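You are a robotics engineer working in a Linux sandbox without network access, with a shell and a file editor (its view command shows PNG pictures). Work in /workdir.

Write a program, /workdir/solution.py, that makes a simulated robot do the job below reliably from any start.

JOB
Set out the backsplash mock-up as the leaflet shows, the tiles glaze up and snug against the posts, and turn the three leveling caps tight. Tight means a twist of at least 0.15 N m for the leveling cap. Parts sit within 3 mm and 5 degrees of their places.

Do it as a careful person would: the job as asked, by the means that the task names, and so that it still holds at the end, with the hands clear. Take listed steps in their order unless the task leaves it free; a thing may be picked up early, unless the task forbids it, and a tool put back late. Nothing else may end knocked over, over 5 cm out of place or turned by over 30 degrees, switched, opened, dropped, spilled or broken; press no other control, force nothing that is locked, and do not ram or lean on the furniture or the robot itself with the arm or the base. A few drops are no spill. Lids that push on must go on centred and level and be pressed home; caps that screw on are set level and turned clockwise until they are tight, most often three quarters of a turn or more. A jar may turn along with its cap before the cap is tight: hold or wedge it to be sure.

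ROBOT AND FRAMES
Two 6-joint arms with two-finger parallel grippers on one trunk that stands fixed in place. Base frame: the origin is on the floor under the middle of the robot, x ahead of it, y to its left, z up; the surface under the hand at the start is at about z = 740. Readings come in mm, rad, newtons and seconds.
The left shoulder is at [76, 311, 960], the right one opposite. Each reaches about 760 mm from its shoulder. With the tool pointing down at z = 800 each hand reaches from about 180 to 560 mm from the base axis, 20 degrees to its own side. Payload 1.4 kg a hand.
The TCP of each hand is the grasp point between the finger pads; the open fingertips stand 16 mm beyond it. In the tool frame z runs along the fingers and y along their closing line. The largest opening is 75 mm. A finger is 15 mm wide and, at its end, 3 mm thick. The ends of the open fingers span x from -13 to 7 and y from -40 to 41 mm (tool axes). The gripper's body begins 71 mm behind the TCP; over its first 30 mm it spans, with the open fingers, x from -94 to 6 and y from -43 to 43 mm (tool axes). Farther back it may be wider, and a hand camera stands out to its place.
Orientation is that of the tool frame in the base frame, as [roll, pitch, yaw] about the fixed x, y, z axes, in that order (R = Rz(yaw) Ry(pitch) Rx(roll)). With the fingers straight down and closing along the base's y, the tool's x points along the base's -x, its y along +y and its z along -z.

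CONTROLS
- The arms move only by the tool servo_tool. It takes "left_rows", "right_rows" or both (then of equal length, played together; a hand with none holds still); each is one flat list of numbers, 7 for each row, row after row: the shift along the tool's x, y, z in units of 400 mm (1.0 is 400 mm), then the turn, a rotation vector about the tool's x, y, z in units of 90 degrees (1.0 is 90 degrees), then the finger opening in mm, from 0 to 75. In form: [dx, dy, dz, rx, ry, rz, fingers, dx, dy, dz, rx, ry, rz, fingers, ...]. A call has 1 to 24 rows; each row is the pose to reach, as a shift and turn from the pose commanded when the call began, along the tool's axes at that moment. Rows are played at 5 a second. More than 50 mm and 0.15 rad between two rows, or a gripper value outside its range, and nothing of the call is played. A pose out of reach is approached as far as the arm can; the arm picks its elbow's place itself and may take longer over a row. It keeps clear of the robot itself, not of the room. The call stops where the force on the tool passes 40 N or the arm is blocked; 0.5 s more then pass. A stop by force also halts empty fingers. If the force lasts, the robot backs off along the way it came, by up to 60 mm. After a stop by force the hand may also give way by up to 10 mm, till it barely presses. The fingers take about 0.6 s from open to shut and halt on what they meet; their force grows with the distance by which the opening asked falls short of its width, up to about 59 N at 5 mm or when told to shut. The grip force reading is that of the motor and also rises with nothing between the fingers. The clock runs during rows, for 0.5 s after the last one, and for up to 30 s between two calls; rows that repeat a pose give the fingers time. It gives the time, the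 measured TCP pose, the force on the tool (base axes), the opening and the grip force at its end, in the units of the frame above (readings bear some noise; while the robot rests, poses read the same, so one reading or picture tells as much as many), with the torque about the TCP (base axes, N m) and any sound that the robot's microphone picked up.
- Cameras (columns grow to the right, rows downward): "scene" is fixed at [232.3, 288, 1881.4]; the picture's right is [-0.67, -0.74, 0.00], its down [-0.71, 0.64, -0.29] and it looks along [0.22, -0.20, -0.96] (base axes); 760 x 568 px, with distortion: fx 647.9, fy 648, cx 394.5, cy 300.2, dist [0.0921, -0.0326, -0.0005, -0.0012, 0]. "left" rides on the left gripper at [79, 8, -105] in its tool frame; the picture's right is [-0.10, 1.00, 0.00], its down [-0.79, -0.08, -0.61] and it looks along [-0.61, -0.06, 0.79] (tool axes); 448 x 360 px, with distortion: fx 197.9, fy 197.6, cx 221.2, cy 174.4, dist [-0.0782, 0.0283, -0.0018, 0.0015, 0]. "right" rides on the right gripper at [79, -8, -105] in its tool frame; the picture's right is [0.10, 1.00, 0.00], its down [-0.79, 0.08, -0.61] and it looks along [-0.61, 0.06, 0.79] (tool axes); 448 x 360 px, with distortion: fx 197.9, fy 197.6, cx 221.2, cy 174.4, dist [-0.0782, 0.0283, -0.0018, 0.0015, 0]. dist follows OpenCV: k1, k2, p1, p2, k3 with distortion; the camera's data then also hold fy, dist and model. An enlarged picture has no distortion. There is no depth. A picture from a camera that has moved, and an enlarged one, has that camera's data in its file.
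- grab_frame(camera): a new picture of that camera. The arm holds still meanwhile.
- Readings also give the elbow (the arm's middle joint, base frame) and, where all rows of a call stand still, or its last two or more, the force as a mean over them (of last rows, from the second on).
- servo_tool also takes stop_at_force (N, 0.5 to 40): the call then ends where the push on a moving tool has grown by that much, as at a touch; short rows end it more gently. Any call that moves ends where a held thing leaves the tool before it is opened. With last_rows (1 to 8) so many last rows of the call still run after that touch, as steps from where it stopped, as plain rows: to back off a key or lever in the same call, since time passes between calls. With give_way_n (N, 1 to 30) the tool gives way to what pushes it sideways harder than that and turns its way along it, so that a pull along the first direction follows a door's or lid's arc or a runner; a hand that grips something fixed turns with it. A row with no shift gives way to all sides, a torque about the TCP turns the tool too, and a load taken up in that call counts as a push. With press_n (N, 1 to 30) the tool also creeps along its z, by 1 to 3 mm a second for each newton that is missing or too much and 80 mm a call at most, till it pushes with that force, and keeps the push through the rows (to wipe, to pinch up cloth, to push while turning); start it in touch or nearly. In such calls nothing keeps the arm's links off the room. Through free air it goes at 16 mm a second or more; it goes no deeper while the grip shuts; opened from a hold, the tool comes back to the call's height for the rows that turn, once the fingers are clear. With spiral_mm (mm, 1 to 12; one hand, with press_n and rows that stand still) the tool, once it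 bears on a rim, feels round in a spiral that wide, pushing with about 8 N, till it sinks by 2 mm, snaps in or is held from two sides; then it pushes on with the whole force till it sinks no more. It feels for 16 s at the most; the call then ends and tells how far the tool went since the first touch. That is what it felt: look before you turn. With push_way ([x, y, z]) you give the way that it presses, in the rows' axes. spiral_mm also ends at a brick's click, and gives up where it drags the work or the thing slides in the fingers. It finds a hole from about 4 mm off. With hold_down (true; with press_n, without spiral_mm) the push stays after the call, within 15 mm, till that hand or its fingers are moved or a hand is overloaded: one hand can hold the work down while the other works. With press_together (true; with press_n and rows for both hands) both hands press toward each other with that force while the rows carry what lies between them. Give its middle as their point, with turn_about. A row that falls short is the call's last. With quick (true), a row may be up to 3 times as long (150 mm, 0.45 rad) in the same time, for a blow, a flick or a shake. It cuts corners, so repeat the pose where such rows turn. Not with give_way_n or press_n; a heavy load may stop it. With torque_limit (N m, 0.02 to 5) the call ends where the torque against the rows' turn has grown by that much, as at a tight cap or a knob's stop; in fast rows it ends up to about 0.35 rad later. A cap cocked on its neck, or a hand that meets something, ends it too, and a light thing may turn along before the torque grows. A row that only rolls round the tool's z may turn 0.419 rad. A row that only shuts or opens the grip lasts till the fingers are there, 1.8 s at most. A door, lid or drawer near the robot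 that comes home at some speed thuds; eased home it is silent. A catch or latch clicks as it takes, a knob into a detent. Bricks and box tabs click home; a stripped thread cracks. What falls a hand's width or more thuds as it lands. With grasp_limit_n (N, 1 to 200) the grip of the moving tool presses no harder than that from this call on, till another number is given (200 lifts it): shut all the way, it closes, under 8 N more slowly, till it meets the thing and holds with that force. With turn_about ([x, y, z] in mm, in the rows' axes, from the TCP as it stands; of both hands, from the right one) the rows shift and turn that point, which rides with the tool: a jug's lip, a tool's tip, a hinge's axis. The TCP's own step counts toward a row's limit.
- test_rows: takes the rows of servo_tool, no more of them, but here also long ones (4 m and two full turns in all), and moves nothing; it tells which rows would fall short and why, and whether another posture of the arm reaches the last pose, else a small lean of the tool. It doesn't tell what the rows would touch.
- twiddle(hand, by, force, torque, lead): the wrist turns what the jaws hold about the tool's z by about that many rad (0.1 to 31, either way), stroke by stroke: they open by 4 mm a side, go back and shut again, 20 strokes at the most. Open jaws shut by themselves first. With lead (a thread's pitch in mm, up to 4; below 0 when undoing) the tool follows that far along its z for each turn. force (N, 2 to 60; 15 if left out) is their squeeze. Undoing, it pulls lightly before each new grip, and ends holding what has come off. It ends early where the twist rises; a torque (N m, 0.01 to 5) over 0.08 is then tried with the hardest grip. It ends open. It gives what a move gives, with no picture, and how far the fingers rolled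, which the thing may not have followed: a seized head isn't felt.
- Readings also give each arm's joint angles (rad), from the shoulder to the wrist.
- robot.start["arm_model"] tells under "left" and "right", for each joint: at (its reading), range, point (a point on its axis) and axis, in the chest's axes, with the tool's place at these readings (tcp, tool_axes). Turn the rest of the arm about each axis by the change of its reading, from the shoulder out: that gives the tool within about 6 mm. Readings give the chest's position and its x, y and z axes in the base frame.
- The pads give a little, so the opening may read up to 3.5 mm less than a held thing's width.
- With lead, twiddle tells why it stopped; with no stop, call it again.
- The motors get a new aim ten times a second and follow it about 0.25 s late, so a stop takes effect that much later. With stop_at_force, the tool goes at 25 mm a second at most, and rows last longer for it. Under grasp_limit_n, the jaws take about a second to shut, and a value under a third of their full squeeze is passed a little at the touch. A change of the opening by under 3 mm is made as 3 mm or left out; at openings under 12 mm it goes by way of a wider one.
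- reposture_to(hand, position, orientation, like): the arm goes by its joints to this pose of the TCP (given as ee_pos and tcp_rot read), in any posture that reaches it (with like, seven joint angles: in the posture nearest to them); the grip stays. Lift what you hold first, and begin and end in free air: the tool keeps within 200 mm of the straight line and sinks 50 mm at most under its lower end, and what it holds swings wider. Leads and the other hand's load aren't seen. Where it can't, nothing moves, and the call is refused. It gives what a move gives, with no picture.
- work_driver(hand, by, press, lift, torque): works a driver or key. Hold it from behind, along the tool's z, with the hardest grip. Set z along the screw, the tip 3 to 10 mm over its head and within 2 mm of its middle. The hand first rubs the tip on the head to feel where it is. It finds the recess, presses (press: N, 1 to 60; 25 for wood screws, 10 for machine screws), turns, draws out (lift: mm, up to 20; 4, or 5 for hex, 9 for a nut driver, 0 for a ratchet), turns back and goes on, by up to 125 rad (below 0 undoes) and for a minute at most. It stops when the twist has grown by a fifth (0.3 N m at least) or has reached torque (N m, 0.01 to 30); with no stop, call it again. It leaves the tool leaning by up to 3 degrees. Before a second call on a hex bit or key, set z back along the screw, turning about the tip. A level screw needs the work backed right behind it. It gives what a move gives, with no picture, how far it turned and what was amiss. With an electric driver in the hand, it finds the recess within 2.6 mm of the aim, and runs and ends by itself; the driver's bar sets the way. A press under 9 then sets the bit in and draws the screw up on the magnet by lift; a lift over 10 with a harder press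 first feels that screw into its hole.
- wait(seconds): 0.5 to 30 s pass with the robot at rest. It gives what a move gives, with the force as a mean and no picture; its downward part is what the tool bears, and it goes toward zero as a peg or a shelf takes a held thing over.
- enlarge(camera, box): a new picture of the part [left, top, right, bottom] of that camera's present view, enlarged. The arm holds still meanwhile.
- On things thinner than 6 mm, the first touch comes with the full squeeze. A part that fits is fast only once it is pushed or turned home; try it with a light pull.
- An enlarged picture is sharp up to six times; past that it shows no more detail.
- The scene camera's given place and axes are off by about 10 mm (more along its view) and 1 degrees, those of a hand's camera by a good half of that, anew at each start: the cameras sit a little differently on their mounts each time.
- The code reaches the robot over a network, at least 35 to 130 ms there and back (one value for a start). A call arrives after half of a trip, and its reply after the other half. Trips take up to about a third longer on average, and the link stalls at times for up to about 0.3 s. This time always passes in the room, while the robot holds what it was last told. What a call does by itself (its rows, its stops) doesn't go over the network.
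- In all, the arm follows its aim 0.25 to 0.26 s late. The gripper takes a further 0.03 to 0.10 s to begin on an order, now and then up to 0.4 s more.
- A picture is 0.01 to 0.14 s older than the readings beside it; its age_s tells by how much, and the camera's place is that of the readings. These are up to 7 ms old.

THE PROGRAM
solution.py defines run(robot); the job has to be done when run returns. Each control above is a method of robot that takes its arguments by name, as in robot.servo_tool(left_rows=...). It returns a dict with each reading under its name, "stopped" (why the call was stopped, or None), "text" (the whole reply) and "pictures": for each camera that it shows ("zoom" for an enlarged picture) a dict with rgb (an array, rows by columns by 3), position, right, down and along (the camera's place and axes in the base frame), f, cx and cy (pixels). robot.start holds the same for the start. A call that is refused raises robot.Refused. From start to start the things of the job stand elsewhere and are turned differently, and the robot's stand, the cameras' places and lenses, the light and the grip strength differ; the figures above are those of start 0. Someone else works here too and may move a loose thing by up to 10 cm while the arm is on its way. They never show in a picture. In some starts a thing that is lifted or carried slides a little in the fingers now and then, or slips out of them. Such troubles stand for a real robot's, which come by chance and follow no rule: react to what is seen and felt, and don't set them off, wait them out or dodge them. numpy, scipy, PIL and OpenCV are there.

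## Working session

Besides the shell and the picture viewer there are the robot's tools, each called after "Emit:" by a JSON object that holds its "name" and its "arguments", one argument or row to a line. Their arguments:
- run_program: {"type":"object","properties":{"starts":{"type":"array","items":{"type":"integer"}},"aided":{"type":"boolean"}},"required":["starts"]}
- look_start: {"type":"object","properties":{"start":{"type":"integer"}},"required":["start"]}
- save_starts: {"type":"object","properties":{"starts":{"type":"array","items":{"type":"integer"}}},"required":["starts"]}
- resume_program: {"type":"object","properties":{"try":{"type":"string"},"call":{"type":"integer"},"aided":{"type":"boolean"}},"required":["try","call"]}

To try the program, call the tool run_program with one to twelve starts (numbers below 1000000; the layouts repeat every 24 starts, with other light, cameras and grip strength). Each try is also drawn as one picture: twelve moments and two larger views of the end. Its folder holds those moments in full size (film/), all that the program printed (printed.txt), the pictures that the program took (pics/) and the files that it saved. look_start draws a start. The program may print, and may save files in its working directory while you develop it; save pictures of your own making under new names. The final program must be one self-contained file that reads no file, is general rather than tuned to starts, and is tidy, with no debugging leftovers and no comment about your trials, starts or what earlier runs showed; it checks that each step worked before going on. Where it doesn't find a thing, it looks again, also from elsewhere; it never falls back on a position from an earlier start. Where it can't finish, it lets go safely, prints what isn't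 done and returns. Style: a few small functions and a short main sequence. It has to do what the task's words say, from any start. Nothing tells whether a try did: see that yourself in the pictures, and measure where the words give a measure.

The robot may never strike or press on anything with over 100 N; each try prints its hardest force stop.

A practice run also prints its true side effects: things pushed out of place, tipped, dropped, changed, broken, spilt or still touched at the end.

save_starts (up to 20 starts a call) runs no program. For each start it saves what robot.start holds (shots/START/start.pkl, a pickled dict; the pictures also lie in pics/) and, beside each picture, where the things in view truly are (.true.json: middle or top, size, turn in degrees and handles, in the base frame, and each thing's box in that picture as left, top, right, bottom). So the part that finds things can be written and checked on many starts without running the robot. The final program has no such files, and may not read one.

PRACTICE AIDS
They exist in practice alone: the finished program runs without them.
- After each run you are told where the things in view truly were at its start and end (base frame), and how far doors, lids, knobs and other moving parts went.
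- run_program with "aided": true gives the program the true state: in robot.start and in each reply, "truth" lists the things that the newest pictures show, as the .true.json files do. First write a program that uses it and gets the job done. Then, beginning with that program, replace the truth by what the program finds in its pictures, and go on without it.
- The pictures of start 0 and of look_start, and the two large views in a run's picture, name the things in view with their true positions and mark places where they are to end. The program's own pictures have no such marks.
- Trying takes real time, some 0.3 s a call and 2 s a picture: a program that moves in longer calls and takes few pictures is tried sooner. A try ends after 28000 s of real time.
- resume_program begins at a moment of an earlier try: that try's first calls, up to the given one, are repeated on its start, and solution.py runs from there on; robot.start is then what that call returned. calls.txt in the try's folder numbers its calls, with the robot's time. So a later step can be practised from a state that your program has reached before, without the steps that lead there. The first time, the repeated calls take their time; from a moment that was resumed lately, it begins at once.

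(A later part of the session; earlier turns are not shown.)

```bash
cd /workdir/dev; cat src/40_vision.py src/42_map.py src/44_calib.py
```

```text
# ---------------------------------------------------------------- pictures and edge fitting

PICTURE = np.array([448, 360])


class View:
    """A picture from a hand camera, enlarged round a point if one is given."""

    def __init__(self, arm, point=None, zoom=1.0):
        self.arm, self.q, self.sense, self.width = arm, arm.q, arm.sense, arm.width
        half = PICTURE / zoom / 2
        middle = half
        if point is not None:
            x, y, z = carry(inv(self.pose), [point])[0]
            camera = arm.robot.start['pictures'][arm.side]
            middle = np.array([camera['cx'], camera['cy']]) + camera['f'] * np.array([x, y]) / max(z, 1)
        middle = np.clip(middle, half, PICTURE - half)
        crop = np.append(middle - half, middle + half).round().astype(int).tolist()
        picture = arm.robot.enlarge(camera=arm.side, box=crop)['pictures']['zoom']
        self.rgb = picture['rgb'].astype(np.float32)
        self.f, self.centre = picture['f'], np.array([picture['cx'], picture['cy']])

    @property
    def tool(self):
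        return self.arm.true_pose(self.q, self.sense)

    @property
    def pose(self):
        return self.tool @ self.arm.camera

    def pixels(self, points):
        """Where points given in the camera's frame show."""
        return self.centre + self.f * points[..., :2] / np.maximum(points[..., 2:], 1)

    def shows(self, points, others=(), margin=2.0, hidden_by=1.0):
        """Which points given in the camera's frame are in the picture with nothing in front."""
        pixels = self.pixels(points)
        seen = np.all((pixels > 3) & (pixels < PICTURE - 4), 1) & (points[:, 2] > 20)
        starts = points * (1 - 4 / norm(points, axis=1, keepdims=True))
        screens = [(self.arm.camera, finger_solids(self.width) + HAND_BODY, margin)]
        screens += [(inv(thing.pose) @ self.pose, thing.solids, hidden_by) for thing in others]
        for camera, solids, grown in screens:
            for solid in solids:
                seen[seen] = ~solid.hides(carry(camera, starts[seen]), camera[:3, 3], grown)
        return seen


def sample_lines(ends, spacing):
    """Points along lines, the direction at each, and the number of its line."""
    way = ends[:, 1] - ends[:, 0]
    counts = np.ceil(norm(way, axis=1) / spacing).astype(int)
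    line = np.repeat(np.arange(len(ends)), counts)
    share = np.concatenate([(np.arange(count) + 0.5) / count for count in counts])
    return ends[line, 0] + share[:, None] * way[line], way[line] / norm(way[line], axis=1, keepdims=True), line


def outline(solids, eye, spacing):
    """Points on the silhouette of solids, with directions that have the inside on their left."""
    found = []
    for solid in solids:
        facing = ((eye - solid.edges[:, :1]) * solid.edges[:, 2:]).sum(2) > 0
        rim = solid.edges[facing[:, 0] != facing[:, 1]]
        points, ways, _ = sample_lines(rim[:, :2], spacing)
        ways *= np.sign((np.cross(ways, points - eye) * (solid.corners.mean(0) - points)).sum(1))[:, None]
        free = np.ones(len(points), bool)
        for other in solids:
            if other is not solid:
                free &= ~other.hides(2 * points - eye, eye, 0.2)
        found.append(np.hstack([points, ways])[free])
    return np.hsplit(np.vstack(found), 2)


def trace_edges(view, image, points, ways, radius, thin):
    """Looks across each expected edge, or thin dark line, for the real one."""
    pixels = view.pixels(points)
    along = view.pixels(points + 0.2 * ways) - pixels
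    along /= norm(along, axis=1, keepdims=True) + 1e-9
    inward = np.column_stack([along[:, 1], -along[:, 0]])
    step = max(0.25, radius / 16)
    offsets = np.arange(-radius - 12 * step, radius + 12.5 * step, step)
    profile = 0
    for aside in (-1.5, 0, 1.5):
        spots = ((pixels + aside * along)[:, None] + offsets[:, None] * inward[:, None]).astype(np.float32)
        profile = profile + cv2.remap(image, spots, None, cv2.INTER_CUBIC, borderMode=cv2.BORDER_REPLICATE) / 3
    response = np.where(thin[:, None], 40 * gaussian_filter1d(profile, 3.5, order=2), 10 * gaussian_filter1d(profile, 3.5, order=1))
    peak = (response * np.exp(-0.5 * (offsets / radius) ** 2))[:, 12:-12].argmax(1) + 12
    rows = np.arange(len(peak))
    for _ in range(3):
        peak += np.sign(response[rows, peak + 1] - response[rows, peak - 1]).astype(int) * (
            np.maximum(response[rows, peak + 1], response[rows, peak - 1]) > response[rows, peak])
    before, strength, after = (response[rows, peak + k] for k in (-1, 0, 1))
    bend = np.minimum(before - 2 * strength + after, -1e-9)
    found = offsets[peak] + step * np.clip((before - after) / (2 * bend), -1, 1)
    return pixels + found[:, None] * inward, inward, strength


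def pixel_rates(view, points, normals, pivot):
    """How fast points move along image normals when they shift and turn with `pivot`."""
    pull = np.column_stack([normals, -(normals * points[:, :2]).sum(1) / points[:, 2]]) * view.f / points[:, 2:]
    return np.hstack([pull @ pivot[:3, :3], np.cross(points - pivot[:3, 3], pull) @ pivot[:3, :3]])


FOCUS = shift(z=130)


class Fit:
    """The pose in which a shape's outline matches a picture best.

    `spread` tells how far the guess may be off, as shifts and turns in the frame `pivot`.
    """

    def __init__(self, view, kind, guess, spread, pivot=None, others=(), search=6.0):
        self.view = view
        power, tint, solids = LOOKS[kind]
        image = (((view.rgb + 10) / 120) ** power - 1) @ np.float32(tint) / power
        camera = view.pose
        pivot = inv(camera) @ (flat(guess, guess[2, 3]) if pivot is None else pivot)
        lever = inv(pivot) @ inv(camera) @ guess
        step, self.seen, self.score = np.zeros(6), pivot @ lever, 0.0
        scale = view.f / max(abs(self.seen[2, 3] if kind != 'board' else norm(inv(self.seen)[2, 3]) * 1.2), 60)
        finest = max(1.5, 0.7 * scale)
        radii = [r for r in search * scale * 0.6 ** np.arange(8) if r > finest] + [finest, finest]
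        for radius in radii:
            points, ways = outline(solids, inv(self.seen)[:3, 3], max(0.7, 3.5 / scale))
            thin = np.zeros(len(points), bool)
            if kind == 'board' and radius < 7 * scale:
                marks = sample_lines(PRINTED_LINES, 3.5 / scale)
                points, ways = np.vstack([points, marks[0]]), np.vstack([ways, marks[1]])
                thin = np.append(thin, np.ones(len(marks[0]), bool))
            keep = view.shows(carry(self.seen, points), others, 2.0 + 0.3 * radius / scale, 3.0 if kind == 'board' else 0.3)
            if keep.sum() < 12:
                return
            points, ways, thin = points[keep], ways[keep], thin[keep]
            goals, normals, strength = trace_edges(view, image, carry(self.seen, points), ways @ self.seen[:3, :3].T, radius, thin)
            trust = np.clip(strength / np.where(thin, 0.04, 0.12), 0, 1) ** 2 * np.where(thin | (kind != 'board'), 1, 0.3)
            for k in range(6):
                placed = carry(self.seen, points)
                miss = ((goals - view.pixels(placed)) * normals).sum(1)
                sigma = max(0.3 * finest, 0.5 * radius * 0.75 ** k)
                weight = trust / (1 + (miss / sigma) ** 2 / 2) ** 2 / sigma ** 2 / 4
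                rates = pixel_rates(view, placed, normals, pivot @ shift(*step[:3]))
                stiffness = np.diag(1 / np.square(spread))
                step += np.linalg.solve(rates.T * weight @ rates + stiffness, rates.T @ (weight * miss) - stiffness @ step)
                self.seen = pivot @ to_pose(step) @ lever
        rates = pixel_rates(view, placed, normals, FOCUS)
        self.information = rates.T * weight @ rates
        self.hits = (np.abs(miss) < finest) & (strength > np.where(thin, 0.015, 0.05))
        side = np.round(np.arctan2(ways[:, 1], ways[:, 0]) / (90 * DEG)) % 4 + 4 * thin
        merit = self.hits * (1 - 0.3 * np.abs(miss) / finest)
        self.score = float(np.mean([merit[side == k].mean() for k in range(8) if (side == k).sum() > 4] or 0))
        self.points, self.goals, self.miss, self.strength, self.thin = points, goals, miss, strength, thin

    @property
    def pose(self):
        return self.view.pose @ self.seen


def best_fit(view, kind, guesses, *args, enough=0.88, **options):
    """Tries the guesses in turn until one gives a clear match."""
    fits = []
    for guess in guesses:
        fits.append(Fit(view, kind, guess, *args, **options))
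        if fits[-1].score > enough:
            break
    return max(fits, key=lambda fit: fit.score)


def around(pose, pitch, rings):
    """Guesses on a level grid round a pose, the nearest first."""
    x, y = grid(*[pitch * np.arange(-rings, rings + 1)] * 2)
    order = np.argsort(np.hypot(x, y))
    return shift(x[order], y[order]) @ pose


def face(x, y, z):
    return box((-x, x), (-y, y), (z - 0.05, z))


# How each thing stands out: a power and a mix of red, green and blue that is high inside, and its outline.
LOOKS = {
    'board': (2.0, (0, 0.25, 0.5), [face(184.7, 79.7, 0)]),
    'teal tile': (1.5, (-0.7, 0.7, 0.7), [face(49.8, 24.8, 9.9)]),
    'cream tile': (3.0, (0.25, 0.25, 0), [face(49.8, 24.8, 9.9)]),
    'half tile': (3.0, (0.25, 0.25, 0), [face(23.8, 24.8, 9.9)]),
    'trim': (3.0, (0, 0.25, 0.25), [face(173.9, 6.87, 11)]),
    'spacer': (1.0, (0, 1, -1), SHAPES['spacer']),
    'cap': (1.0, (1, -1, 0), SHAPES['cap']),
}


# ---------------------------------------------------------------- a map of the table

CELL = 2.0
MAP = np.stack(np.meshgrid(np.arange(150, 850, CELL), np.arange(-780, 780, CELL), 11, indexing='ij'), -1)[:, :, 0]
TABLE_COLOUR = np.array([0.24, 0.21, 4.38])


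def colours(view):
    """Redness, yellowness and brightness against the brown of the table, and where the hand leaves them in view."""
    red, green, blue = np.log(view.rgb + 8).transpose(2, 0, 1)
    image = np.dstack([red - green, green - blue, green])
    brown = np.all(np.abs(image - TABLE_COLOUR) < (0.1, 0.11, 0.55), 2)
    image -= np.median(image[brown], 0) if brown.mean() > 0.05 else TABLE_COLOUR
    rows, columns = grid(np.arange(1.5, PICTURE[1], 4), np.arange(1.5, PICTURE[0], 4))
    rays = np.column_stack([(np.column_stack([columns, rows]) - view.centre) / view.f, np.ones(len(rows))])
    free = cv2.resize(np.uint8(view.shows(400 * rays, margin=6)).reshape(PICTURE[::-1] // 4), red.shape[::-1])
    return np.dstack([image * free[..., None], free]).astype(np.float32)


def mosaic(views, floor):
    """The colours of what lies on a level, from above, blended so that near and steep views count most."""
    total = np.zeros(MAP.shape[:2] + (4,))
    for view in views:
        camera = view.pose
        points = carry(inv(camera), MAP + floor * UP)
        steepness = (camera[2, 3] - floor) / norm(points, axis=2)
        weight = steepness ** 8 * (points[..., 2] > 30) * (steepness > 0.4)
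        total += weight[..., None] * cv2.remap(colours(view), view.pixels(points).astype(np.float32), None, cv2.INTER_LINEAR)
    return (total[..., :3] / np.where(total[..., 3:] > 0, total[..., 3:], np.nan)).transpose(2, 0, 1)


def patches(mask, finest):
    """The outlines, in the table's frame, of the patches of a mask that are at least so many cells wide."""
    mask = cv2.morphologyEx(np.uint8(mask), cv2.MORPH_OPEN, np.ones((finest, finest)))
    contours = cv2.findContours(mask, cv2.RETR_EXTERNAL, cv2.CHAIN_APPROX_NONE)[0]
    return [np.float32(MAP[contour[:, 0, 1], contour[:, 0, 0], :2]) for contour in contours]


def prism(outline, low, high):
    corners = cv2.approxPolyDP(cv2.convexHull(outline), 5, True)[:, 0]
    return Solid([(x, y, z) for x, y in corners for z in (low, high)])


def spot_things(views, floor, known=()):
    """The things on a level whose colour and size show in the views, apart from the known ones."""
    red, yellow, bright = mosaic(views, floor)
    pale = (red + yellow < -0.22) & (red > -0.3)
    found = []
    for kind, mask, lengths, widths in (
            ('board', pale & (bright > 0.2), (310, 430), (125, 210)),
            ('teal tile', (red < -0.3) & (yellow < -0.1), (82, 125), (38, 72)),
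            ('cream tile', pale & (bright > 0.66), (84, 116), (38, 64)),
            ('half tile', pale & (bright > 0.66), (39, 62), (37, 60)),
            ('trim', (red + yellow < -0.25) & (bright > 0.66), (310, 375), (6, 28)),
            ('spacer', (yellow - red > 0.3) & (yellow > 0.1) & (bright > 0.2), (14, 55), (11, 40)),
            ('cap', (red > 0.12) & (red + yellow > 0.25), (28, 85), (24, 55)),
            ('block', (yellow - red > 0.08) & (red > -0.16) & (yellow < 0.22) & (bright > 0.35), (60, 120), (28, 70))):
        mask = cv2.morphologyEx(np.uint8(mask), cv2.MORPH_CLOSE, np.ones((5, 5) if kind == 'block' else (1, 1)))
        for tile in known:
            if 'tile' in tile.kind and tile.slot and kind not in ('spacer', 'cap'):
                cells = (carry(tile.pose, tile.corners) - MAP[0, 0])[:, 1::-1] / CELL
                cv2.fillConvexPoly(mask, cv2.convexHull(np.int32(cells.round())), 0)
        for patch in patches(mask, 21 if kind == 'board' else 3):
            middle, size, angle = cv2.minAreaRect(patch)
            pose = shift(*middle, BOARD_TOP if kind == 'board' else floor) @ turn(Z, (angle + 90 * (size[1] > size[0])) * DEG)
            sized = lengths[0] < max(size) + CELL < lengths[1] and widths[0] < min(size) + CELL < widths[1]
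            if (sized and cv2.contourArea(patch) > 0.55 * size[0] * size[1]
                    and all(norm(thing.place[:2] - middle) > 24 for thing in known if thing.kind == kind)
                    and all(thing.solids[0].depth(pose[:3, 3] + 9 * UP) < 0 for thing in known if thing.kind == 'leaflet')):
                found.append(Thing(kind, pose))
    return found


def read_map(views):
    """The table top, and the things on it."""
    red, yellow, bright = mosaic(views, TABLE)
    brown = (np.abs(red) < 0.11) & (np.abs(yellow) < 0.16) & (bright < 0.4)
    top = prism(max(patches(brown, 15), key=cv2.contourArea), 0, 2000)
    leaflets = [Thing('leaflet', np.eye(4), [prism(patch, TABLE, TABLE + 300)])
                for patch in patches((red + yellow < -0.2) | (red + yellow > 0.25), 11)
                if patch[:, 0].max() > 800 and patch[:, 0].min() > 600 and np.ptp(patch[:, 1]) > 150]
    return top, leaflets + [thing for thing in spot_things(views, TABLE, leaflets) if top.depth(thing.place) > 10]

# ---------------------------------------------------------------- calibration

def misfits(arm, fits, board, changes):
    """The weighted misfit of an arm's sightings of the board, for each change of its errors and of the board's place."""
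    q, sense, seen, information = (np.array(column) for column in zip(*[
        (fit.view.q, fit.view.sense, fit.seen, fit.information) for fit in fits]))
    doubt = inv(information + 1e-4 * np.eye(6)) + np.diag(np.square([0.4, 0.4, 0.4, 0.003, 0.003, 0.003]))
    errors = arm.errors + changes[:, None, :-3]
    boards = board @ shift(changes[:, -3], changes[:, -2]) @ turn(Z, changes[:, -1])
    cameras = arm.true_pose(q, sense, errors) @ arm.lens @ to_pose(errors[..., MOUNT])
    off = to_step(inv(cameras @ FOCUS) @ boards[:, None] @ inv(seen) @ FOCUS)
    return np.einsum('nji,pnj->npi', np.linalg.cholesky(inv(doubt)), off)


def calibrate(arms, fits, board):
    """Improves the errors of both arms and the pose of the board so that all sightings agree."""
    count = len(USUAL_ERRORS)
    changes = np.vstack([np.zeros(count + 3), 1e-5 * np.eye(count + 3)])
    stiffness = np.concatenate([ERROR_SPREAD, ERROR_SPREAD, np.full(3, 100)]) ** -2.0
    for _ in range(3):
        normal = np.diag(stiffness)
        push = stiffness * np.concatenate([USUAL_ERRORS - arm.errors for arm in arms] + [np.zeros(3)])
        for number, arm in enumerate(arms):
            own = [fit for fit in fits if fit.view.arm is arm]
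            free = np.append(np.arange(count) + number * count, 2 * count + np.arange(3))
            for miss, *changed in misfits(arm, own, board.pose, changes) if own else []:
                rates = (np.array(changed) - miss) / 1e-5
                weight = 1 / (1 + miss @ miss / 25)
                normal[np.ix_(free, free)] += weight * rates @ rates.T
                push[free] -= weight * rates @ miss
        change = np.linalg.solve(normal, push)
        for number, arm in enumerate(arms):
            arm.errors = arm.errors + change[number * count:(number + 1) * count]
        board.pose = board.pose @ shift(*change[-3:-1]) @ turn(Z, change[-1])
```

```bash
cd /workdir/dev; cat src/50_bench.py src/60_plan.py
```

```text
# ---------------------------------------------------------------- the bench

SWEET_RAY = np.array([0, -0.34, 0.94])
GOOD = 0.78
VIEWPOINTS = [(0, 0), (10, 50), (10, -50)]

# Views of the board for the calibration: lean, roll, spin, distance, and a shift along the board.
CALIBRATION_VIEWS = [(5, 0, 0, 260, 0), (35, 0, 0, 230, 50), (-10, 0, 0, 190, -50), (30, 0, 60, 220, 0),
                     (0, 0, 95, 190, 50), (10, -25, 80, 200, -50), (15, -25, 0, 210, 0), (15, 25, 0, 210, 50),
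                     (10, 25, -80, 200, -50), (0, 0, -95, 190, 0), (30, 0, -60, 220, 50)]


def outer_points(arm):
    """Points of the hand and of what it holds, in the tool frame."""
    return np.vstack([hand_points(arm.opening)] + ([carry(arm.grasp, arm.held.points)] if arm.held else []))


class Bench:
    """The arms and what is known of the table."""

    def __init__(self, robot):
        self.arms = [Arm(robot, 'left'), Arm(robot, 'right')]
        self.top, self.board, self.things, self.surveys = None, None, [], 0
        self.lost_on_board = set()

    def all_but(self, *things):
        return [thing for thing in self.things if thing not in things]

    def handy_arm(self, point):
        """The arm nearest to a point; the one that is out already is preferred."""
        return min(self.arms, key=lambda arm: norm(point[:2] - arm.base[:2, 3]) + 90 * arm.is_parked)

    def on_board(self, thing, margin=0):
        return np.all(np.abs(carry(inv(self.board.pose), [thing.place])[0, :2]) < (185 + margin, 80 + margin))

    def headroom(self, points):
        """How far each set of points lies above the height at which it can pass over everything."""
        floor = np.full(points.shape[:-1], TABLE + (48 if self.board else 85))
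        if self.board:
            over = np.all(np.abs(carry(inv(self.board.pose), points)[..., :2]) < (225, 120), -1)
            floor[over] = BOARD_TOP + (58 if any(thing.slot for thing in self.things if thing.kind == 'cap') else 48)
        return (points[..., 2] - floor).min(-1)

    def route(self, arm, q, spare):
        """Joint positions that rise clear of everything, swing over and come down at q."""
        points = outer_points(arm)
        poses = arm.true_pose(np.linspace(arm.q, q, 24))
        placed = carry(poses, points)
        limit = min([thing.corners[:, 0].min() - 25 for thing in self.things if thing.kind == 'leaflet'], default=700)
        over = shift(-np.maximum(placed[..., 0].max(1) - max(limit, placed[[0, -1], :, 0].max()), 0)) @ poses
        rise = maximum_filter1d(np.maximum(spare - self.headroom(carry(over, points)), 0), 5)
        over = shift(z=rise) @ over
        over = shift(maximum_filter1d(np.maximum(-body_gap(over), 0), 3)) @ over
        path = arm.joints(np.vstack([straight(poses[0], over[0]), over, straight(over[-1], poses[-1])]))
        return np.clip(path, LOWEST, HIGHEST)

    def travel(self, arm, q, opening=None):
        """Takes an arm to the joint position q, with the other one out of its way."""
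        for other in self.arms:
            if other is not arm and not other.is_parked and q is not arm.parked:
                self.travel(other, other.parked)
        if not any(arm.follow(self.route(arm, q, spare), opening, pace) for spare, pace in ((0, 1), (15, 0.6), (40, 0.4))):
            raise Trouble('the %s arm was stopped on its way' % arm.side)

    def face(self, arm, point, lean=0, roll=0, spin=0, distance=200):
        """Brings the camera to look at a point, leaning out farther if it must; tells whether it could."""
        away = np.asarray(point) - arm.base[:3, 3]
        tools = (turn(Z, np.arctan2(away[1], away[0])) @ turn(Y, -np.arange(lean, 62, 4) * DEG)
                 @ turn(X, roll * DEG) @ turn(Z, spin * DEG) @ DOWN)
        tools[:, :3, 3] = point - carry(tools @ arm.camera, [SWEET_RAY * distance])[:, 0]
        q, placed = arm.joints(tools), carry(tools, outer_points(arm))
        fine = (slack(q) > 0) & (q[:, 2] > STIFF_ELBOW) & (self.headroom(placed) > -8) & (body_gap(tools) > 8)
        fine &= Relief(self.all_but(arm.held)).clearance(placed, 20) > 0
        if fine.any():
            self.travel(arm, q[fine.argmax()], None if arm.held else 75)
        return fine.any()

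    def survey(self, sideways=1):
        """Pictures of the whole table."""
        views = []
        for arm in self.arms:
            for azimuth in np.array([42, 21, 0, -21, -42]) * DEG * arm.outward:
                point = carry(flat(arm.base, TABLE) @ turn(Z, azimuth), [(440, 0, 0)])[0]
                if self.face(arm, point, 0, 15 * arm.outward * sideways, -90 * arm.outward * sideways, 330):
                    views.append(View(arm))
        return views

    def take_stock(self):
        """Finds the board, calibrates the arms on it, and finds the parts."""
        views = []
        for sideways in (1, -1, 0):
            views += self.survey(sideways)
            self.top, self.things = read_map(views)
            self.board = next((thing for thing in self.things if thing.kind == 'board'), None)
            if self.board:
                break
        else:
            raise Trouble('the board was not found')
        fits = []
        for arm in self.arms[::-1]:
            for lean, roll, spin, distance, aside in CALIBRATION_VIEWS:
                along = np.clip(carry(inv(self.board.pose), [arm.base[:3, 3]])[0, 0], -60, 60) + aside
                if self.face(arm, carry(self.board.pose, [(along, 0, 0)])[0], lean, roll, spin, distance):
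                    views.append(View(arm))
                    fit = self.find_board(views[-1], either_way=not fits)
                    if fit.score > GOOD:
                        self.board.pose = self.board.pose if fits else flat(fit.pose, BOARD_TOP)
                        fits.append(fit)
                        calibrate(self.arms, fits, self.board)
            if sum(fit.view.arm is arm for fit in fits) < 4:
                raise Trouble('the %s camera could not measure the board' % arm.side)
        self.top, things = read_map(views)
        self.things = [self.board] + [thing for thing in things if thing.kind != 'board']

    def strangers(self, views, known):
        """The parts in the views, on the table or on the board, that are not among the known ones."""
        return [thing for floor in (TABLE, BOARD_TOP) for thing in spot_things(views, floor, known)
                if thing.kind in GRIPS and self.top.depth(thing.place) > 10
                and (self.on_board(thing) if floor > TABLE else not self.on_board(thing, 5))]

    def look_again(self):
        """Surveys the table anew, from another side, and adds the parts that are not accounted for."""
        self.surveys += 1
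        self.things += self.strangers(self.survey((1, -1, 0)[self.surveys % 3]), self.things)

    def examine(self, thing):
        """Measures a thing that lies about, or near where it was, from several sides if need be; else forgets it."""
        if self.on_board(thing, 10):
            self.lost_on_board.add(thing.kind)
        for lean, spin in VIEWPOINTS + VIEWPOINTS[:1]:
            arm = self.handy_arm(thing.place)
            if self.face(arm, thing.place, lean, 0, spin, 250 if thing.kind == 'trim' else 190):
                if self.measure(arm, thing, afresh=True):
                    return True
                near = [found for found in self.strangers([View(arm)], self.all_but(thing)) if found.kind == thing.kind]
                thing.pose = min(near + [thing] * (not near), key=lambda found: norm(found.place - thing.place)).pose
        self.things.remove(thing)
        return False

    def loose(self, kind):
        """The measured parts of a kind that are not yet in place; only those on the board if some lie there."""
        for look in range(5):
            if look:
                self.look_again()
            things = [thing for thing in self.things if thing.kind == kind and not thing.slot]
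            things = [thing for thing in things if self.on_board(thing)] or things
            things = [thing for thing in things if thing.measured or self.examine(thing)]
            if sum(thing.kind == kind for thing in self.things) >= sum(slot.kind == kind for slot in SLOTS):
                self.lost_on_board.discard(kind)
            if things and kind not in self.lost_on_board:
                return things
        raise Trouble('a %s cannot be found' % kind)

    def find_board(self, view, either_way=False):
        return max((best_fit(view, 'board', around(self.board.pose @ turn(Z, angle), 20, 2), [20, 20, 15, 0.06, 0.06, 0.06],
                             pivot=view.tool, search=15) for angle in (0, np.pi)[:1 + either_way]), key=lambda fit: fit.score)

    def measure_board(self, view, spread=2.0):
        """Updates the board, and with it all that lies on it, from a picture; tells whether that worked."""
        screens = [thing for thing in self.things if thing.slot or thing is view.arm.held]
        for scale in (1, 4):
            fit = Fit(view, 'board', self.board.pose, scale * spread * np.array([1, 1, 1, 0.003, 0.003, 0.004]),
                      pivot=flat(view.tool, BOARD_TOP), others=screens, search=4 * scale)
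            if fit.score > GOOD:
                for thing in screens:
                    if thing.slot:
                        thing.pose = fit.pose @ inv(self.board.pose) @ thing.pose
                self.board.pose = fit.pose
                return True
        return False

    def close_up(self, arm, thing, margin=22):
        middle = carry(thing.pose, [thing.corners.mean(0)])[0]
        distance = norm(middle - (arm.pose @ arm.camera)[:3, 3])
        return View(arm, middle, np.clip(0.85 * distance / (norm(np.ptp(thing.corners, axis=0)) / 2 + margin), 1, 4))

    def measure(self, arm, thing, afresh=False):
        """Updates a thing that lies about from a close picture; tells whether it was there."""
        view, others = self.close_up(arm, thing), self.all_but(thing)
        if not afresh:
            fit = Fit(view, thing.kind, thing.pose, [1.5 if thing.kind == 'trim' else 8, 8, 1.5, 0.015, 0.015, 0.1], None, others, 7)
        else:
            guesses = resting_poses(thing, BOARD_TOP if self.on_board(thing) else TABLE)
            fit = best_fit(view, thing.kind, guesses, [8, 8, 2, 0.015, 0.015, 0.25], None, others, 10, enough=2)
            if fit.score < 0.88 and self.on_board(thing, 40):
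                guesses = [shift(z=6) @ guess for guess in ([*guesses, fit.pose] if thing.kind in TOPPLED else around(guesses[0], 12, 2))]
                fit = best_fit(view, thing.kind, guesses + [fit.pose], [8, 8, 10, 0.15, 0.15, 0.25], None, others, 10)
        if fit.score > GOOD:
            thing.pose, thing.measured = at_rest(fit.pose, thing), True
        return fit.score > GOOD

    def measure_held(self, arm):
        """Updates how the held thing sits in the fingers; tells whether it showed there."""
        arm.held.pose = arm.pose @ arm.grasp
        view = self.close_up(arm, arm.held)
        for scale in (1, 3):
            fit = Fit(view, arm.held.kind, arm.held.pose, scale * np.array([1.5, 1, 1.2, 0.01, 0.02, 0.01]),
                      pivot=view.tool @ shift(z=10), search=4 * scale)
            if fit.score > GOOD or fit.score > 0.55 and fit.hits.mean() > 0.8 and arm.held.kind in TOPPLED:
                arm.held.pose, arm.grasp = fit.pose, arm.camera @ fit.seen
                return True
        return False


# How a part lies on its side, round the spot under its middle.
TOPPLED = {'spacer': shift(z=9.0) @ turn(X, 106 * DEG) @ shift(z=-12.5), 'cap': shift(z=16.2) @ turn(X, 97.5 * DEG) @ shift(z=-17.5)}


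def resting_poses(thing, floor):
    """The ways in which a thing may lie that look alike on the map."""
    if thing.kind not in TOPPLED:
        return flat(thing.pose, floor) @ turn(Z, np.array([0, 90] if thing.kind == 'half tile' else [0]) * DEG)
    level = flat(thing.pose @ shift(z=thing.corners[:, Z].max() / 2), floor) @ turn(Z, np.arange(12) * 30 * DEG)
    return [*level[:6 if thing.kind == 'spacer' else 1], *(level @ TOPPLED[thing.kind])]


def at_rest(pose, thing):
    """The measured pose of a thing, made level and set on the table or the board where it nearly is so."""
    if pose[Z, Z] > np.cos(2.5 * DEG):
        pose = flat(pose, pose[Z, 3])
    low = carry(pose, thing.corners)[:, Z].min()
    return shift(z=next((floor - low for floor in (TABLE, BOARD_TOP) if -8 < low - floor < 1), 0)) @ pose

# ---------------------------------------------------------------- planning

class Slot:
    """Where a part belongs on the board, the offsets (x, y, yaw) through which it slides there, and the force that seats it."""

    def __init__(self, kind, x, y, z=0.0, yaw=0, way=((0, 0, 0),), press=(0, 0, 0)):
        self.kind, self.seat, self.press = kind, shift(x, y, z) @ turn(Z, yaw * DEG), press
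        self.way = [shift(x + dx, y + dy) @ turn(Z, spin * DEG) @ shift(-x, -y) for dx, dy, spin in way]

    def __str__(self):
        return 'the %s at (%.0f, %.0f) on the board' % (self.kind, *self.seat[:2, 3])


# A full tile barely fits between two posts, so it enters corner first and is swung in along the middle post.
CORNER_FIRST = np.array([(6, 13, 4), (6, 6.5, 4), (-7, 6, 4), (-6, 0, 2), (-3, -1.5, 0)])
DIAGONAL = np.array([(5, 5, 0), (-1, -1, 0)])
FAR_ROW = ([Slot('teal tile', 52 * side, 26.8, way=CORNER_FIRST * (side, 1, side), press=(0, -3, 0)) for side in (-1, 1)]
           + [Slot('half tile', 129.8 * side, 26.8, way=DIAGONAL * (side, 1, 1), press=(-2.5 * side, -2, 0)) for side in (-1, 1)])
NEAR_ROW = [Slot(kind, x, -26.8, way=[(0, -20, 0)]) for kind, x in (('cream tile', 0), ('teal tile', -104.8), ('teal tile', 104.8))]
SPACERS = [Slot('spacer', 52.3 * side, -30, 1.7, yaw=90) for side in (-1, 1)]
PUSH_GAP, PUSH_HEIGHT = 7.0, 2.5
TRIM = Slot('trim', 0, PIN_Y)
CAPS = [Slot('cap', x, 0, TILE_THICK) for x in POSTS]
SLOTS = FAR_ROW + NEAR_ROW + SPACERS + [TRIM] + CAPS
PITCH, FIRST_TURN = 3.0, turn(Z, -60 * DEG)

# How each part is taken: the hand's turns and its shifts along the part, pairs of a sideways tilt and
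# the height of the fingertips over the part's underside, and the openings for taking it and letting it go.
Grip = namedtuple('Grip', 'spins shifts stances wide narrow')
FULL_TILE = Grip((0, 180), (-30, -15, 0, 15, 30), [(0, 2.5)], 69, 61)
GRIPS = {
    'teal tile': FULL_TILE,
    'cream tile': FULL_TILE,
    'half tile': Grip((0, 90, 180, 270), (-12, -6, 0, 6, 12), [(0, 2.5)], 69, 60),
    'trim': Grip((0, 180), range(-80, 81, 20), [(0, 5.0), (12, 1.0), (-12, 1.0)], 32, 23),
    'spacer': Grip(np.arange(0, 360, 22.5), (0,), [(0, 13.0), (0, 17.0)], 32, 27),
    'cap': Grip(range(0, 360, 15), (0,), [(0, 15.0)], 46, 38),
}


def grasps(kind, leans=range(-30, 56, 5), shifts=None):
    """Tool poses in the part's frame, and what each of them costs."""
    grip = GRIPS[kind]
    spin, along, lean, stance = grid(grip.spins, shifts or grip.shifts, leans, range(len(grip.stances)))
    roll, height = np.array(grip.stances)[stance].T
    tools = turn(Z, spin * DEG) @ shift(along) @ turn(Y, -lean * DEG) @ turn(X, roll * DEG) @ DOWN @ shift(z=-11)
    tips = np.transpose(grid([FINGER[0, 1], FRONT], (-grip.wide / 2, grip.wide / 2), [TIP]))
    cost = np.abs(lean - 5) / 60 + np.abs(along) / 45 + (stance > 0)
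    if kind == 'spacer':
        cost += np.abs(np.sin(spin * DEG)) + 3 * np.abs(np.sin(2 * spin * DEG))
    return shift(z=height - carry(tools, tips)[..., 2].min(-1)) @ tools, cost


def strain(arm, tools):
    """What it costs the arm to take up the poses: more near the limits of its joints, endless beyond."""
    q = arm.joints(tools)
    room = slack(q)
    cost = 3 * np.maximum(0.3 - room, 0) + 3 * np.maximum(STIFF_ELBOW + 0.2 - q[..., 2], 0)
    return np.where((room > 0.05) & (body_gap(tools) > 8), cost, np.inf)


def effort(relief, arm, tools, opening):
    """The strain of the poses, and more where the hand comes near something."""
    cost = strain(arm, tools)
    fine = np.isfinite(cost)
    points = carry(tools[fine], hand_points(opening))
    cost[fine] += np.where(relief.clearance(points, 2) > -0.5, 0.6 * (relief.clearance(points, 7) < -0.5), np.inf)
    return cost


def seatings(slot):
    """The poses, in the board's frame, in which a part can be brought to its slot, and their costs."""
    tilts = (0, 5, 10, 15) if slot in FAR_ROW else (0,)
    tilt, spin = grid(tilts, np.arange(0, 360, 15 if slot.kind == 'cap' else 180))
    return slot.seat @ shift(y=-25) @ turn(X, tilt * DEG) @ shift(y=25) @ turn(Z, spin * DEG), tilt / 6


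def placing_costs(relief, arm, board, slot, tools):
    """The cost of each seating with each of the grasps."""
    seats, cost = seatings(slot)
    seats = shift(z=6 * (slot is TRIM) + 11 * (slot in CAPS)) @ seats
    stages = [slot.way[0] @ seats] + [seats] * (slot in FAR_ROW) + [seats @ FIRST_TURN] * (slot in CAPS)
    return cost[:, None] + np.max([effort(relief, arm, (board.pose @ stage)[:, None] @ tools, GRIPS[slot.kind].narrow)
                                   for stage in stages], 0)


def crowding(relief, top, thing, poses):
    """How near the thing comes to others in each pose on the table: 0 with room for the hand, endless with none."""
    points = carry(poses, thing.points)
    points[..., 2] = TABLE + 4
    fine = (relief.clearance(points, 1) > 0) & (top.depth(points).min(1) > 20) & (points[..., 0].min(1) > 235)
    return np.where(fine, 2 * (relief.clearance(points, 12) < 0) + (relief.clearance(points, 28) < 0), np.inf)


def free_spots(relief, top, thing):
    """Poses on the table at which the thing can be put down for a new grasp."""
    x, y, yaw = grid(np.arange(290, 600, 40), np.arange(-480, 481, 40), np.arange(0, 180, 180 if thing.kind == 'cap' else 20))
    spots = shift(x, y, TABLE) @ turn(Z, yaw * DEG)
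    return spots[crowding(relief, top, thing, spots) == 0]


Plan = namedtuple('Plan', 'cost thing arm grasp spot')


def plan_move(bench, thing, slot):
    """The best way to take the thing: to its slot, or to a spot from which it can go there."""
    tools, cost = grasps(thing.kind)
    wide, relief = GRIPS[thing.kind].wide, Relief(bench.all_but(thing))
    taking = [cost + effort(relief, arm, thing.pose @ tools, wide) for arm in bench.arms]
    placing = [placing_costs(relief, arm, bench.board, slot, tools).min(0) for arm in bench.arms]
    plans = [Plan((take + place).min(), thing, arm, tools[(take + place).argmin()], None)
             for arm, take, place in zip(bench.arms, taking, placing)]
    if min(plan.cost for plan in plans) > 2.5 + np.min(taking) + np.min(cost + placing):
        spots = free_spots(relief, bench.top, thing)
        costs = [[via(arm, spots, tools, ends) for arm, ends in zip(bench.arms, both)] for both in (taking, cost + placing)]
        totals = np.min(costs, 1).sum(0)
        for i in np.argsort(totals)[:min(12, np.isfinite(totals).sum())]:
            there = np.array([effort(relief, arm, spots[i] @ tools, wide) for arm in bench.arms])
            number, best = np.unravel_index((taking + there).argmin(), there.shape)
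            total = 2 + (taking + there).min() + (there + cost + placing).min()
            plans.append(Plan(total, thing, bench.arms[number], tools[best], spots[i]))
    return min(plans, key=lambda plan: plan.cost)


def via(arm, spots, tools, costs):
    """For each spot, the least cost of a grasp that also works there."""
    best = np.argsort(costs)[:min(24, np.isfinite(costs).sum())]
    if len(best) == 0 or len(spots) == 0:
        return np.full(len(spots), np.inf)
    return (strain(arm, spots[:, None] @ tools[best]) + costs[best]).min(1)


def fingertip_poses(arm, point):
    """Tool poses with the lowest corner of the shut fingers at a point, and their costs.

    The rubber of the fingertips only bears up to a lean of 45 degrees.
    """
    away = point - arm.base[:3, 3]
    lean, spin = grid(np.arange(-10, 45, 6), np.arange(-108, 109, 18))
    tools = turn(Z, np.arctan2(away[1], away[0])) @ turn(Y, -lean * DEG) @ turn(Z, spin * DEG) @ DOWN
    tips = carry(tools, FINGER_EDGES[:4])
    weights = np.exp(-2 * tips[..., 2:])
    lowest = (tips * weights).sum(1) / weights.sum(1)
    lowest[:, 2] = tips[..., 2].min(1)
    return shift(*(point - lowest).T) @ tools, np.abs(lean) / 40 + np.abs(spin) / 400


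def distances_to_go(bench, relief, thing, cell):
    """For a grid of shifts of the thing, the cost of dragging it on to where it is easy to take."""
    steps = np.arange(-25, 26) * cell
    poses = shift(*grid(steps, steps)) @ thing.pose
    toll = 1 + crowding(relief, bench.top, thing, poses)
    to_go = np.full(len(poses), np.inf)
    tools, cost = grasps(thing.kind, leans=(-5, 10, 25), shifts=(0,))
    to_go[toll < 5] = 6 * np.min([cost + effort(relief, arm, poses[toll < 5, None] @ tools, GRIPS[thing.kind].wide)
                                  for arm in bench.arms], (0, 2))
    to_go += 2 * toll
    to_go, toll = to_go.reshape(len(steps), -1), toll.reshape(len(steps), -1)
    for _ in steps:
        to_go = np.minimum(to_go, minimum_filter(to_go, 3) + toll)
    return np.minimum(to_go, minimum_filter(to_go, 3) + 4)


def plan_drag(bench, thing, cell=20):
    """The best straight pull, with a fingertip on its top, for a thing that cannot be taken where it lies."""
    relief = Relief(bench.all_but(thing))
    angles = yaw_of(thing.pose) + np.arange(24) * 15 * DEG
    ways = np.column_stack([np.cos(angles), np.sin(angles)])
    shifts = ways[:, None] * cell * np.arange(1, 21)[:, None]
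    moves = shift(shifts[..., 0], shifts[..., 1])
    toll = 1 + crowding(relief, bench.top, thing, moves.reshape(-1, 4, 4) @ thing.pose).reshape(moves.shape[:2])
    left = distances_to_go(bench, relief, thing, cell)[tuple(np.moveaxis(np.int32((shifts / cell).round()) + 25, -1, 0))]
    route = (0.7 * toll.cumsum(1) + left) / 4
    size, best = thing.corners.max(0), Plan(np.inf, thing, None, None, None)
    spots = {(x * (size[0] - inset), y * max(size[1] - inset, 0), inset)
             for inset in (12, 7) for x in (-1, -0.5, 0, 0.5, 1) for y in (-1, 0, 1)}
    for x, y, inset in spots:
        point = carry(thing.pose, [(x, y, size[2])])[0]
        lever = (point - thing.place)[:2]
        skew = (np.abs(ways @ (lever[1], -lever[0])) + np.maximum(-ways @ lever, 0)) / (20 + size[0] / 3) + (12 - inset) / 3
        for arm in bench.arms:
            tools, cost = fingertip_poses(arm, point)
            cost = cost + effort(relief, arm, tools, 0)
            for i in np.argsort(cost)[:min(3, np.isfinite(cost).sum())]:
                total = np.where(np.isfinite(route), 0.0, np.inf)
                total[total == 0] = effort(relief, arm, moves[total == 0] @ tools[i], 0)
                total = cost[i] + np.maximum.accumulate(total, 1) + route + skew[:, None]
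                if total.min() < best.cost:
                    best = Plan(total.min(), thing, arm, inv(thing.pose) @ tools[i], moves.reshape(-1, 4, 4)[total.argmin()] @ thing.pose)
    return best


def plan_slide(bench, tile, way):
    """The plan to slide a tile that lies on the board, with a fingertip on its middle."""
    relief, move, plans = Relief(bench.all_but(tile)), shift(*bench.board.pose[:3, :3] @ way), []
    for arm in bench.arms:
        tools, cost = fingertip_poses(arm, tile.place + TILE_THICK * UP)
        cost = cost + np.maximum(effort(relief, arm, tools, 0), effort(relief, arm, move @ tools, 0))
        plans.append(Plan(cost.min() + arm.is_parked, tile, arm, inv(tile.pose) @ tools[cost.argmin()], move @ tile.pose))
    return min(plans, key=lambda plan: plan.cost)


def plan_push(bench, tile, stroke, aside):
    """The plan to stand the shut fingers before a tile of the near row, so that they push it home as they open."""
    relief, plans = Relief(bench.all_but(tile)), []
    tools, cost = grasps(tile.kind, shifts=(0,))
    edges = carry(tools, FINGER_EDGES)
    touching = np.abs(edges[..., Z] - (TILE_THICK - PUSH_HEIGHT)) < 1.5
    middles = (np.where(touching, edges[..., X], -99).max(1) + np.where(touching, edges[..., X], 99).min(1)) / 2
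    y = (inv(bench.board.pose) @ tile.pose)[Y, 3] - 25 - PUSH_GAP
    tools = bench.board.pose @ shift(tile.slot.seat[X, 3] + aside - middles, y, PUSH_HEIGHT) @ tools
    for arm in bench.arms:
        total = 3 * cost + np.maximum(effort(relief, arm, tools, 0), effort(relief, arm, tools, 2 * stroke))
        plans.append(Plan(total.min() + arm.is_parked / 2, tile, arm, inv(bench.board.pose) @ tools[total.argmin()], None))
    return min(plans, key=lambda plan: plan.cost)


def plan_turning(bench, cap):
    """The arm and its tool poses, in the frame of the cap's seat, for the longest clockwise stroke."""
    relief, plans = Relief(bench.all_but(cap)), []
    for lean in range(0, 46, 5):
        tools = turn(Z, -np.arange(72) * 10 * DEG) @ grasps('cap', leans=(lean,))[0][0]
        for arm in bench.arms:
            cost = np.max([effort(relief, arm, bench.board.pose @ cap.slot.seat @ shift(z=z) @ tools, GRIPS['cap'].wide)
                           for z in (0, 12)], 0)
            for first, count in zip(*grid(range(36), range(4, 17))):
                total = cost[first:first + count].max() + lean / 50 + 12 / count + arm.is_parked / 3
                plans.append(Plan(total, cap, arm, tools[first:first + count], None))
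    return min(plans, key=lambda plan: plan.cost)
```

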